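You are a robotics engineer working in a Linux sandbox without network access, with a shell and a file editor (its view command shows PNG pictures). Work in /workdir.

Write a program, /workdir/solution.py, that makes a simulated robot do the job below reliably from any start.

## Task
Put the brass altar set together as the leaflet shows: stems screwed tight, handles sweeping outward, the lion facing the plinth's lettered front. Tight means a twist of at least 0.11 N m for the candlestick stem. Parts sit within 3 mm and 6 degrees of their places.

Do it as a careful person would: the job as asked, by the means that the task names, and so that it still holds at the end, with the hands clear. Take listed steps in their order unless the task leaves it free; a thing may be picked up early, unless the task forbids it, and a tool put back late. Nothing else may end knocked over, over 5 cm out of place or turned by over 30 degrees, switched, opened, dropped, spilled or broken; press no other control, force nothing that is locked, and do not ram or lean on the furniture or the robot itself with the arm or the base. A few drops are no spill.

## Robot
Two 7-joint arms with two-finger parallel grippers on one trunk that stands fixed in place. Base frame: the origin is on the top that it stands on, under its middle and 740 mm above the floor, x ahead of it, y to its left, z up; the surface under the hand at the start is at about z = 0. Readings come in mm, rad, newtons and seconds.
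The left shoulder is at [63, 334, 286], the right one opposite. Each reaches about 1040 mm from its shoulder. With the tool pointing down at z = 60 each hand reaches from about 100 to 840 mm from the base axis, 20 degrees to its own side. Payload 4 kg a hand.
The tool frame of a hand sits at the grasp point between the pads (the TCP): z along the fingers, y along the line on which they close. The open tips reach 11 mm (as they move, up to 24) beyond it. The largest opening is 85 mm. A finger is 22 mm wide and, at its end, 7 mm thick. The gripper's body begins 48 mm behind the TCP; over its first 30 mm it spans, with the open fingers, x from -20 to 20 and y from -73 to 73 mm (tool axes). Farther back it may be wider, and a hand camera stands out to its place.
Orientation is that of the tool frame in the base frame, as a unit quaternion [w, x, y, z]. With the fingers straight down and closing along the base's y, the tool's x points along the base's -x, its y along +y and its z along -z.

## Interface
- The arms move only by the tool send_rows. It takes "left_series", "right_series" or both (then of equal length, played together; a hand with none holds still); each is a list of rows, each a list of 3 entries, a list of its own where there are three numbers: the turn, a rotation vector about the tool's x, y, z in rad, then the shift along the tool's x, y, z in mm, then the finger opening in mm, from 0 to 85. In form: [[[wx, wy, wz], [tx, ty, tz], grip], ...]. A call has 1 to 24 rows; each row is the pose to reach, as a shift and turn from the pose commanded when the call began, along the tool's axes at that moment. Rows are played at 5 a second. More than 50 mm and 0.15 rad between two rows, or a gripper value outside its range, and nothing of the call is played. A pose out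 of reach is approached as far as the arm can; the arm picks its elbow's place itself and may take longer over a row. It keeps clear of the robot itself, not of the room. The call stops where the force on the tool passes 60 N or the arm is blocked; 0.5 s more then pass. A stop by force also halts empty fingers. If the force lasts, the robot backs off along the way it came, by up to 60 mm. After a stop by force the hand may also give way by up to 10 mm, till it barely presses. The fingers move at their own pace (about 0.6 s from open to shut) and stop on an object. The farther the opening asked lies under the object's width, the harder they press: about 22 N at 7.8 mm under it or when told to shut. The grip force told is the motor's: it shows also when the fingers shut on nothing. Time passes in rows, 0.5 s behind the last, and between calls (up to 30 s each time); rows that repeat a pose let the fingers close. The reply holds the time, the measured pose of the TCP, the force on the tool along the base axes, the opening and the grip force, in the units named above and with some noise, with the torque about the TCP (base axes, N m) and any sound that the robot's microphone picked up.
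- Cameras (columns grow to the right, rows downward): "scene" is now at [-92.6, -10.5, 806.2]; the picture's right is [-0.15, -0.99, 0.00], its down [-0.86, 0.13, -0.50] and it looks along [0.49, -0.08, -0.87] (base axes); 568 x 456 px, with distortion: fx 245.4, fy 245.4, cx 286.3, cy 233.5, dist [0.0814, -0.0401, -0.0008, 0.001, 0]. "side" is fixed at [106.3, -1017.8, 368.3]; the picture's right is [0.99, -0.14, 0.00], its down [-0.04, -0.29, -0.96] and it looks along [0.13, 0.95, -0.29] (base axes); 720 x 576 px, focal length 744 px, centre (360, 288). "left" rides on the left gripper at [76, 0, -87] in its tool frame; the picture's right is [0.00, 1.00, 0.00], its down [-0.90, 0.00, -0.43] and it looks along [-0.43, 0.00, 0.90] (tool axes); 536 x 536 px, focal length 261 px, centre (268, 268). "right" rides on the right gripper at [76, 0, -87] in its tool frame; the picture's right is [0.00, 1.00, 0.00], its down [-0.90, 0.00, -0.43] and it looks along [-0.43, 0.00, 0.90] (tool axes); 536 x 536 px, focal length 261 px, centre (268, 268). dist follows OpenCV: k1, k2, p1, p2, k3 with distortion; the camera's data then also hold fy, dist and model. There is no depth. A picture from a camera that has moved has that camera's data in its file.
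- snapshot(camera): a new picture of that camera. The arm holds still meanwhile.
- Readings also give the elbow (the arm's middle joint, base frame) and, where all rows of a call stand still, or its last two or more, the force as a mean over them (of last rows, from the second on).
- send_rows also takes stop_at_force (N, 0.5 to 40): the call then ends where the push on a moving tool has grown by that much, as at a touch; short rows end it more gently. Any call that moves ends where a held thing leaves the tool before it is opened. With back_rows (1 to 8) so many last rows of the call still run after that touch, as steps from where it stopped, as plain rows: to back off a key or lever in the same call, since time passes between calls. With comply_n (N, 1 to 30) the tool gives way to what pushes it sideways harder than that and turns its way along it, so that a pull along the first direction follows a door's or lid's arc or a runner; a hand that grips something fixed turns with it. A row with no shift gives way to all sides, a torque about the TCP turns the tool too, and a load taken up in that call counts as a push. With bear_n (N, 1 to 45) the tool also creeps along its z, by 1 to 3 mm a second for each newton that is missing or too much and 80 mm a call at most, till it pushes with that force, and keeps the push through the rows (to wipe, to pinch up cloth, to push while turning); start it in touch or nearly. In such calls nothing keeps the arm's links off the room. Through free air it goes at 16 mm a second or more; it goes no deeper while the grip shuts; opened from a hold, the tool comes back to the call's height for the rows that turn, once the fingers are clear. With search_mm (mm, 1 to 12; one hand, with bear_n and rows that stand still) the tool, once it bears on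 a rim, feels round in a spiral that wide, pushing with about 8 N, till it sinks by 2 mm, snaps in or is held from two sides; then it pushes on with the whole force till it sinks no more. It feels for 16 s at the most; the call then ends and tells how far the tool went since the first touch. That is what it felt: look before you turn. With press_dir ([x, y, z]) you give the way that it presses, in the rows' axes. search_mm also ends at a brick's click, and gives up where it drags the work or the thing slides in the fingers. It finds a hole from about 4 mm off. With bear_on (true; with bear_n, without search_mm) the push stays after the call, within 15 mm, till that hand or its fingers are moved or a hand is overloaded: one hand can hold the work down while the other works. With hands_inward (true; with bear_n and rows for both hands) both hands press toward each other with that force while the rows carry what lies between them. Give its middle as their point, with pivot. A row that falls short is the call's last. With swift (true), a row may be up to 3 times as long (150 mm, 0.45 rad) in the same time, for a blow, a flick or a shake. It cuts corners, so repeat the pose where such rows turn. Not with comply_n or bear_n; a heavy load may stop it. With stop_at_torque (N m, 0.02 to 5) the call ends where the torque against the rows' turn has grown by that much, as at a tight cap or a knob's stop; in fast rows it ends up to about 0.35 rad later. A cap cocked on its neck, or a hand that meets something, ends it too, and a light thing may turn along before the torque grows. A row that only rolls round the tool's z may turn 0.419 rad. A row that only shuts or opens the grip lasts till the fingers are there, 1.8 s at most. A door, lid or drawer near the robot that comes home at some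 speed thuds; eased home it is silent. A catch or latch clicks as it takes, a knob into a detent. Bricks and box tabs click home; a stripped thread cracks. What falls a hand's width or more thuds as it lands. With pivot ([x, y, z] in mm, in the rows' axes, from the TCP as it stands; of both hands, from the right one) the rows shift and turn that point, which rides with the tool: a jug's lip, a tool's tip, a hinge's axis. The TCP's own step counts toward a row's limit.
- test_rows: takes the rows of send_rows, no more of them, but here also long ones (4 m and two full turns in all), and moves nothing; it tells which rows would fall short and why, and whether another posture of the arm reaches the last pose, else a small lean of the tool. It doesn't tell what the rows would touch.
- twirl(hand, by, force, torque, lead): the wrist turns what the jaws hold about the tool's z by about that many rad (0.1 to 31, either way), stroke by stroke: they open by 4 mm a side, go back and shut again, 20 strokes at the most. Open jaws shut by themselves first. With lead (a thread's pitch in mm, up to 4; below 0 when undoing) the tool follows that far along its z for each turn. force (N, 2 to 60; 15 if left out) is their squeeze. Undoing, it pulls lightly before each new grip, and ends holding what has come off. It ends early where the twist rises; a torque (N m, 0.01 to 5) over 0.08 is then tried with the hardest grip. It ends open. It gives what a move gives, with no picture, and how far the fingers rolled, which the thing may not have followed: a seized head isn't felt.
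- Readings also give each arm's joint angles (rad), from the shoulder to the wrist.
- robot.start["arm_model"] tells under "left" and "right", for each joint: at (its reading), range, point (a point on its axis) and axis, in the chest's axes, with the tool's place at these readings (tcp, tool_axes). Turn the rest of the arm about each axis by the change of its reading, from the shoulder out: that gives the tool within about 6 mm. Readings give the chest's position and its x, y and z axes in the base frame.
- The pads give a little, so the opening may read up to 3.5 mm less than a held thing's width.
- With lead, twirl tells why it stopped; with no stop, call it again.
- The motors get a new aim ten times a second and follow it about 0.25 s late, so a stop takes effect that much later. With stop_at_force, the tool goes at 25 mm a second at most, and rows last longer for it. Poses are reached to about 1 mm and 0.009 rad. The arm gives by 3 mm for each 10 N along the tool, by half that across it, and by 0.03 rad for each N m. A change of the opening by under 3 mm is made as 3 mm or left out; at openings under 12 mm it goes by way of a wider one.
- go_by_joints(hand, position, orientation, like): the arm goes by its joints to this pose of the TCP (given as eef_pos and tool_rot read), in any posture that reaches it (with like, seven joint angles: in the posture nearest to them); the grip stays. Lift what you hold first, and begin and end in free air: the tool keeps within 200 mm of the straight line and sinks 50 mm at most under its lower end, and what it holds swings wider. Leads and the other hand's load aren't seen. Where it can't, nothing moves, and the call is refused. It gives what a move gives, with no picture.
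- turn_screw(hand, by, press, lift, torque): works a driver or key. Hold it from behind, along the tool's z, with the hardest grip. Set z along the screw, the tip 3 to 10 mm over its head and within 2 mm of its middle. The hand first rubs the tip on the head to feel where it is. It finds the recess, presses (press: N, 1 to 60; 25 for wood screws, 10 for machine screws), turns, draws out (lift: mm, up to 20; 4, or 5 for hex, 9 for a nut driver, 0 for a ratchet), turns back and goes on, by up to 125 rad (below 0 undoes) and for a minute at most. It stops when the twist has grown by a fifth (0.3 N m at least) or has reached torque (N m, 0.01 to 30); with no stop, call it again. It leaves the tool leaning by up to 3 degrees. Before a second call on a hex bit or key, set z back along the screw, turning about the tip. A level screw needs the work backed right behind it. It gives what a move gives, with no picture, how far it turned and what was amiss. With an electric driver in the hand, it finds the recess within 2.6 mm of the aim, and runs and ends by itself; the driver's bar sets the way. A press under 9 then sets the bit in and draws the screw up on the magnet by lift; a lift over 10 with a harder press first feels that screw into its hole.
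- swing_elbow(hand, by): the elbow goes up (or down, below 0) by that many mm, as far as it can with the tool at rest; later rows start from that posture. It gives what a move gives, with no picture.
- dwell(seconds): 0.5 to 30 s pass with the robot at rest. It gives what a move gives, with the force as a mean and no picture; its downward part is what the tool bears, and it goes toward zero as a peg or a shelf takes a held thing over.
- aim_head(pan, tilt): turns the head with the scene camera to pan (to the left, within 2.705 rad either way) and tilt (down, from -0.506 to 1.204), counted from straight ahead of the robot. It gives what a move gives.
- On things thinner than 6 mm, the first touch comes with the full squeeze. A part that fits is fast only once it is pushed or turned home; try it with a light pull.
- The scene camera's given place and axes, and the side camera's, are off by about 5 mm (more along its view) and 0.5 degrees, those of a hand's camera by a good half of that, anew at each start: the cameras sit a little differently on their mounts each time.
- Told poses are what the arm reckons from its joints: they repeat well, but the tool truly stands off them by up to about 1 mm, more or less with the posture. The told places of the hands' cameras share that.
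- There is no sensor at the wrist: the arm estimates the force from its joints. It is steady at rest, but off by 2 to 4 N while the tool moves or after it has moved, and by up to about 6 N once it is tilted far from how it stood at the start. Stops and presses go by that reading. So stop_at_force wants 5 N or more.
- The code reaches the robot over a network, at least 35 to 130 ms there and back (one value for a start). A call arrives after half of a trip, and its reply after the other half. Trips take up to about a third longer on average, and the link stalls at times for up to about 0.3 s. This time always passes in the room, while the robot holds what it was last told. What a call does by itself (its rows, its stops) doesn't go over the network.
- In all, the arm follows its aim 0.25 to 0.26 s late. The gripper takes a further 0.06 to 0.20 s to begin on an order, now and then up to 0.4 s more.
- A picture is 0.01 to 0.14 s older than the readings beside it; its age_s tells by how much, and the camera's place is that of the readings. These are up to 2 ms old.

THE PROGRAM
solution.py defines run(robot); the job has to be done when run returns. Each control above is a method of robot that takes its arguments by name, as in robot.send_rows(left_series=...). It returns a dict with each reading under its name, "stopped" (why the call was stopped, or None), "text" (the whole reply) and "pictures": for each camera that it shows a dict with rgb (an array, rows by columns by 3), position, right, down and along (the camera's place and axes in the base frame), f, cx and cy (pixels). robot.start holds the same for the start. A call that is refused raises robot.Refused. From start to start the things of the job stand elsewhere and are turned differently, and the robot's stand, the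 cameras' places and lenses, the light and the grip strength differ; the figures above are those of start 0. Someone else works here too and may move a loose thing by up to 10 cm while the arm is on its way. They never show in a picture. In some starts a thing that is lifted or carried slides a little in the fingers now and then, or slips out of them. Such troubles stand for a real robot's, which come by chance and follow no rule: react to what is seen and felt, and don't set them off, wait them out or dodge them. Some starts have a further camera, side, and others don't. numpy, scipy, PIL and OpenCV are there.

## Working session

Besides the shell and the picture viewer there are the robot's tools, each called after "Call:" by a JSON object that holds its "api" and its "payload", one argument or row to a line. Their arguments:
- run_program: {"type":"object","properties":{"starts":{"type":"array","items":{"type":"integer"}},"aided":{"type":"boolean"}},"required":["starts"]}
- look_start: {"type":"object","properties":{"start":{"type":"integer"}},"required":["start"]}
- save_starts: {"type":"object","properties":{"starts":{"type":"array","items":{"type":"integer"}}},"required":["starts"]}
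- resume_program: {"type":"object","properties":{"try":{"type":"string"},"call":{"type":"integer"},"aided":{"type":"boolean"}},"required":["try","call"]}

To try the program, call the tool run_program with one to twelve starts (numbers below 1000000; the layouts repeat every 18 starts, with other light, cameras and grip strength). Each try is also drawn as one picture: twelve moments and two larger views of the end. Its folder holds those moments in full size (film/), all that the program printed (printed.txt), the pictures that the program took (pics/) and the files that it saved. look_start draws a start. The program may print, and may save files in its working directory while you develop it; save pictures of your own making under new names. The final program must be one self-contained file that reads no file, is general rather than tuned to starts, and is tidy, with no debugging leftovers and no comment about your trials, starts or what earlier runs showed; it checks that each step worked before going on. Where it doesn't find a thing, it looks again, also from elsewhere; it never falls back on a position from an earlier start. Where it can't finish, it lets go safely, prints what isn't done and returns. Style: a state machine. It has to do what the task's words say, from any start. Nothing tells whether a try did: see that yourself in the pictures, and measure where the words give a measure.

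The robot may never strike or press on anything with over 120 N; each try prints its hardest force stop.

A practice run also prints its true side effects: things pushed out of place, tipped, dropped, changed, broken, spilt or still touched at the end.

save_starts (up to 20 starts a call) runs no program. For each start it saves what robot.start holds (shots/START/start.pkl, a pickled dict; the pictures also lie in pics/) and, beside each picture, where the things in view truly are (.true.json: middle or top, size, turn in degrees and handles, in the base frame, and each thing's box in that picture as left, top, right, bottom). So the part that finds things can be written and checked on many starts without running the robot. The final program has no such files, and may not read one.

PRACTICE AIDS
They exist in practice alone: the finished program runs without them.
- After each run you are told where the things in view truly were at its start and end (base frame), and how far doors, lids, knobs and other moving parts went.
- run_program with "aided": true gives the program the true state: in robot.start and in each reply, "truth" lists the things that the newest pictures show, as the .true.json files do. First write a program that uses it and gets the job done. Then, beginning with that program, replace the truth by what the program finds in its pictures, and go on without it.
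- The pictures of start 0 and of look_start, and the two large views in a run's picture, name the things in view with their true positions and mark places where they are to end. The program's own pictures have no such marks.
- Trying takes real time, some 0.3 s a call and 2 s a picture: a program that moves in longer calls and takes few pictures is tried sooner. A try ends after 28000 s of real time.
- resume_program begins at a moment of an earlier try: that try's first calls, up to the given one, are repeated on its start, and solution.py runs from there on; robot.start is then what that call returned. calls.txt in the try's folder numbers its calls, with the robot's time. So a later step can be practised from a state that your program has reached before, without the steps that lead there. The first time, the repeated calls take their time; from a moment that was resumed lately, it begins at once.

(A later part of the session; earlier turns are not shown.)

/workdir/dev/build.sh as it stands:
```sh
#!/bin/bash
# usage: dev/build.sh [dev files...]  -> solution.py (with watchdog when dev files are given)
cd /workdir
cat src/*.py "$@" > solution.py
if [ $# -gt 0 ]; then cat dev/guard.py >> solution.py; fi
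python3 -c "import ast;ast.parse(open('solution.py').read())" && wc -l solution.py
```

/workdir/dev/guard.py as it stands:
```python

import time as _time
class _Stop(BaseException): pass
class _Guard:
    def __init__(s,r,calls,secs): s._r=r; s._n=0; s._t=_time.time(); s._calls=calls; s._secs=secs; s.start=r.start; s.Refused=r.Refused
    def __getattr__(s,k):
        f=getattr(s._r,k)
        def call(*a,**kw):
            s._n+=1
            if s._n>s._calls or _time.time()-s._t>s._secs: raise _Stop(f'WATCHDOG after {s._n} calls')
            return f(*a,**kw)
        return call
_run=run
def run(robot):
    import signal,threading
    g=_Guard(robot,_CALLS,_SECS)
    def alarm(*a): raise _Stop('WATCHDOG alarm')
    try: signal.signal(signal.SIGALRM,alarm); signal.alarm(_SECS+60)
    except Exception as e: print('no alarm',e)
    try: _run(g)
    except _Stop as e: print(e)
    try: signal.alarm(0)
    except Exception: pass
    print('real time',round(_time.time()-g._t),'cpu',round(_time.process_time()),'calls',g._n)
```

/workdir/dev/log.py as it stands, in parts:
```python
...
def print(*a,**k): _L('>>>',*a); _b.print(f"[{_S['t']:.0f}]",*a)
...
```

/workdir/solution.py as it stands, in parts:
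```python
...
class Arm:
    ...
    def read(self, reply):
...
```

```bash
cd /workdir && bash dev/build.sh && md5sum solution.py runs/054_start108/solution.py; awk '{printf "%s:%s:%s ", $1,int($2),substr($4,1,4)} END{print ""}' runs/054_start108/calls.txt | tr ' ' '\n' | sed -n '395,700p' | grep -v "send\|test\|swin" | tr '\n' ' '
```

```text
2112 solution.py
33d328ec1e300d8ebd2bbf7d92706296  solution.py
33d328ec1e300d8ebd2bbf7d92706296  runs/054_start108/solution.py
395:886:twir 396:946:twir 397:958:twir 400:961:snap 404:966:snap 407:970:snap 413:978:snap 418:983:snap 425:999:snap 430:1005:snap 436:1012:snap 443:1027:snap 448:1034:snap 454:1040:snap 456:1052:go_b 457:1058:go_b 461:1062:snap 463:1065:snap 465:1067:snap 469:1072:snap 473:1075:snap 475:1076:snap 480:1084:snap 484:1088:snap 488:1096:snap 493:1103:snap 498:1109:snap 500:1120:go_b 505:1127:snap 507:1130:snap 509:1132:snap 513:1137:snap 522:1150:snap 526:1155:snap 530:1159:snap 534:1172:go_b 539:1179:snap 541:1182:snap 543:1184:snap 547:1189:snap 554:1201:snap 556:1203:snap 561:1212:snap 565:1216:snap 568:1225:go_b 569:1228:go_b 574:1235:snap 576:1238:snap 578:1240:snap 582:1245:snap 589:1257:snap 591:1259:snap 596:1267:snap 600:1272:snap 604:1277:snap 610:1286:snap 615:1291:snap 617:1323:go_b 622:1329:snap 624:1332:snap 626:1334:snap 630:1339:snap 635:1346:snap 637:1348:snap 642:1356:snap 646:1361:snap 648:1371:go_b 649:1378:go_b 654:1384:snap 656:1387:snap 658:1389:snap 662:1394:snap 669:1407:snap 671:1410:snap 676:1419:snap 680:1423:snap 685:1430:snap 690:1437:snap 695:1443:snap 697:1455:go_b  
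```

```bash
cd /workdir && python3 - <<'EOF'
import glob,cv2,numpy as np
t=[]
for n in (509,513,522,526):
    f=glob.glob(f'runs/054_start108/pics/{n}_*.png')[0]
    im=cv2.resize(cv2.imread(f),(400,400)); cv2.putText(im,str(n),(5,20),0,0.7,(0,0,255),2); t.append(im)
cv2.imwrite('v/drop108.png',np.hstack(t))
EOF
python3 -c "import ast;ast.parse(open('solution.py').read())"; grep -n -i "truth\|watchdog\|open(\|pickle\|start [0-9]\|trial\|debug" solution.py; grep -n "print(" solution.py; md5sum solution.py
```

```text
1592:                print(f"{state.__name__}: {trouble}")
1648:            print(f"the {seat.kind} is in its seat, but not home")
1819:            print(f"no {kind} found; looking again")
2082:                print(f"the {seat.kind} seems to be out of place")
2102:            print(f"the hands could not be taken clear: {trouble}")
2104:        print(f"not in place: {', '.join(left)}" if left else "the altar set is together")
33d328ec1e300d8ebd2bbf7d92706296  solution.py
Traceback (most recent call last):
  File "<stdin>", line 4, in <module>
IndexError: list index out of range
```

View /workdir/v/drop108.png

```text
The path /workdir/v/drop108.png does not exist. Please provide a valid path.
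```

```bash
cd /workdir && ls runs/054_start108/pics/*.png | xargs -n1 basename | sort -n | awk -F_ '$1>490 && $1<600' | tr '\n' ' '; echo; sed -n '505,524p' runs/054_start108/calls.txt | tr '\n' ';'; python3 - <<'EOF'
import glob,cv2,numpy as np
fs=sorted(glob.glob('runs/054_start108/pics/*.png'),key=lambda f:int(f.split('/')[-1].split('_')[0]))
fs=[f for f in fs if int(f.split('/')[-1].split('_')[0])>=470]
print(len(fs))
fs=[f for f in fs if int(f.split('/')[-1].split('_')[0])<=600][:24]
t=[]
for f in fs:
    im=cv2.resize(cv2.imread(f),(260,260)); cv2.putText(im,f.split('/')[-1][:-4],(5,20),0,0.6,(0,0,255),2); t.append(im)
t+=[np.zeros_like(t[0])]*(-len(t)%6)
cv2.imwrite('v/drop108.png',np.vstack([np.hstack(t[i:i+6]) for i in range(0,len(t),6)]))
EOF
```

```text
495_left.png 501_left.png 509_right.png 511_right.png 513_right.png 517_right.png 521_right.png 523_right.png 528_right.png 532_right.png 536_right.png 541_right.png 547_right.png 554_right.png 556_right.png 558_right.png 562_right.png 571_right.png 575_right.png 579_right.png 589_right.png 591_right.png 593_right.png 597_right.png 
505 1127.5 s snapshot;506 1130.6 s send_rows;507 1130.7 s snapshot;508 1132.7 s send_rows;509 1132.8 s snapshot;510 1133.7 s send_rows;511 1135.6 s send_rows;512 1137.4 s send_rows;513 1137.4 s snapshot;514 1140.1 s test_rows;515 1140.6 s send_rows;516 1142.2 s send_rows;517 1144.3 s send_rows;518 1146.3 s send_rows;519 1146.4 s test_rows;520 1149.0 s send_rows;521 1150.3 s send_rows;522 1150.4 s snapshot;523 1150.5 s test_rows;524 1153.0 s send_rows;62
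```

View /workdir/v/drop108.png

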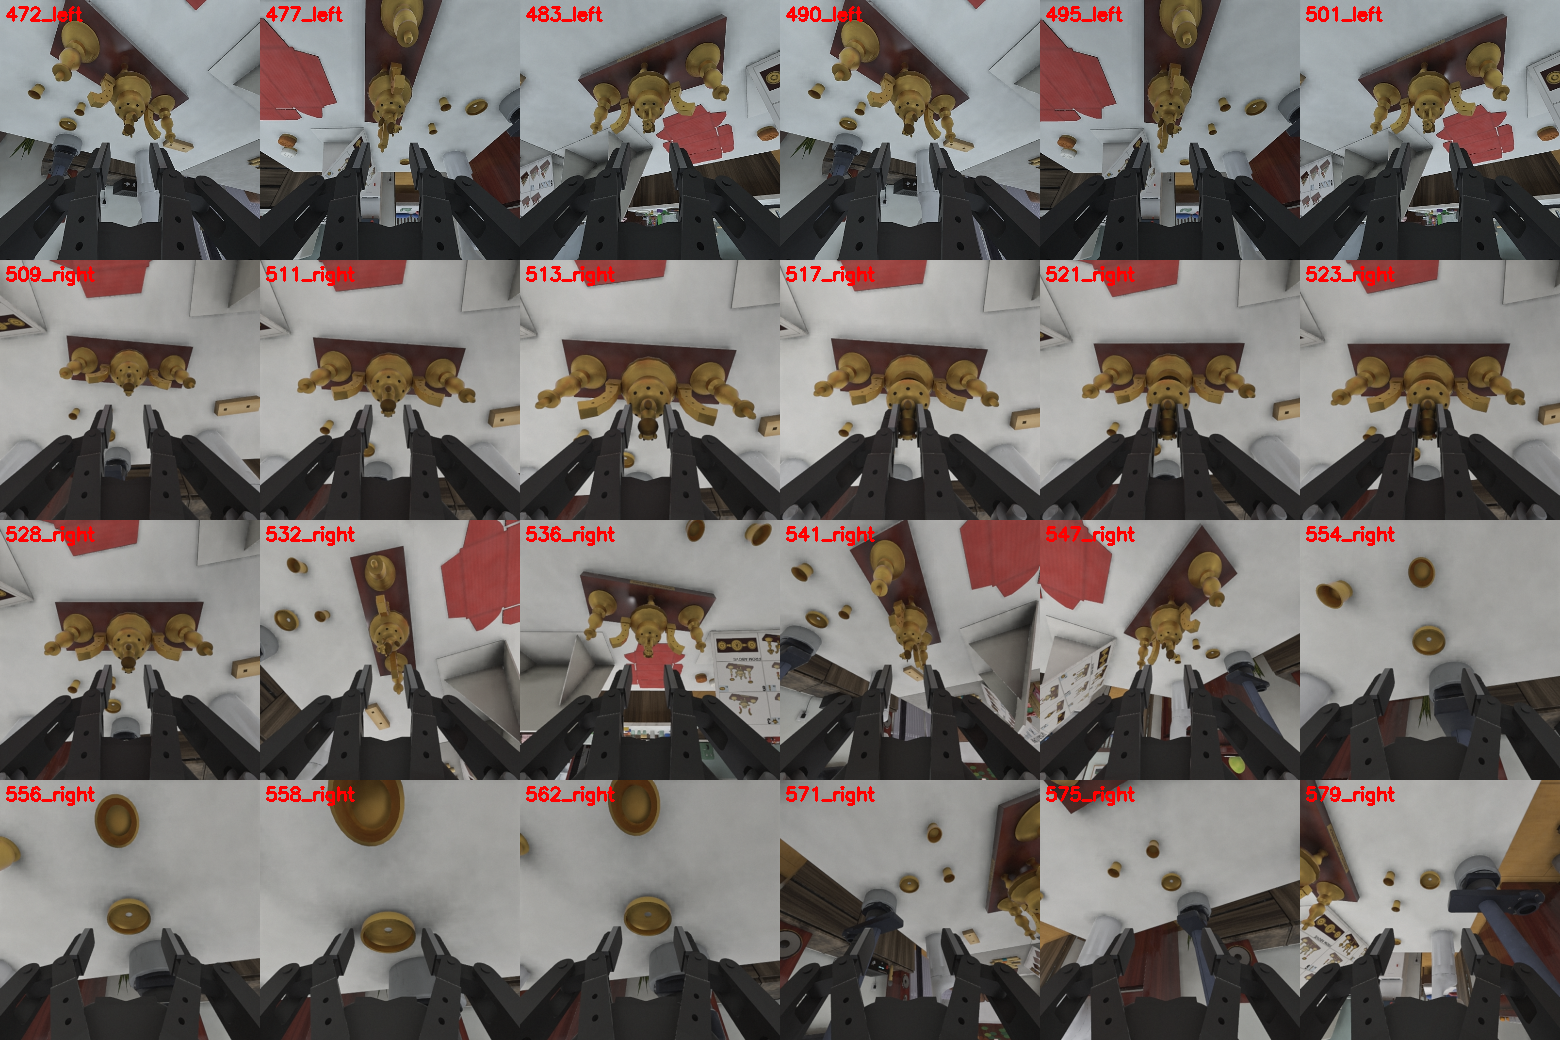

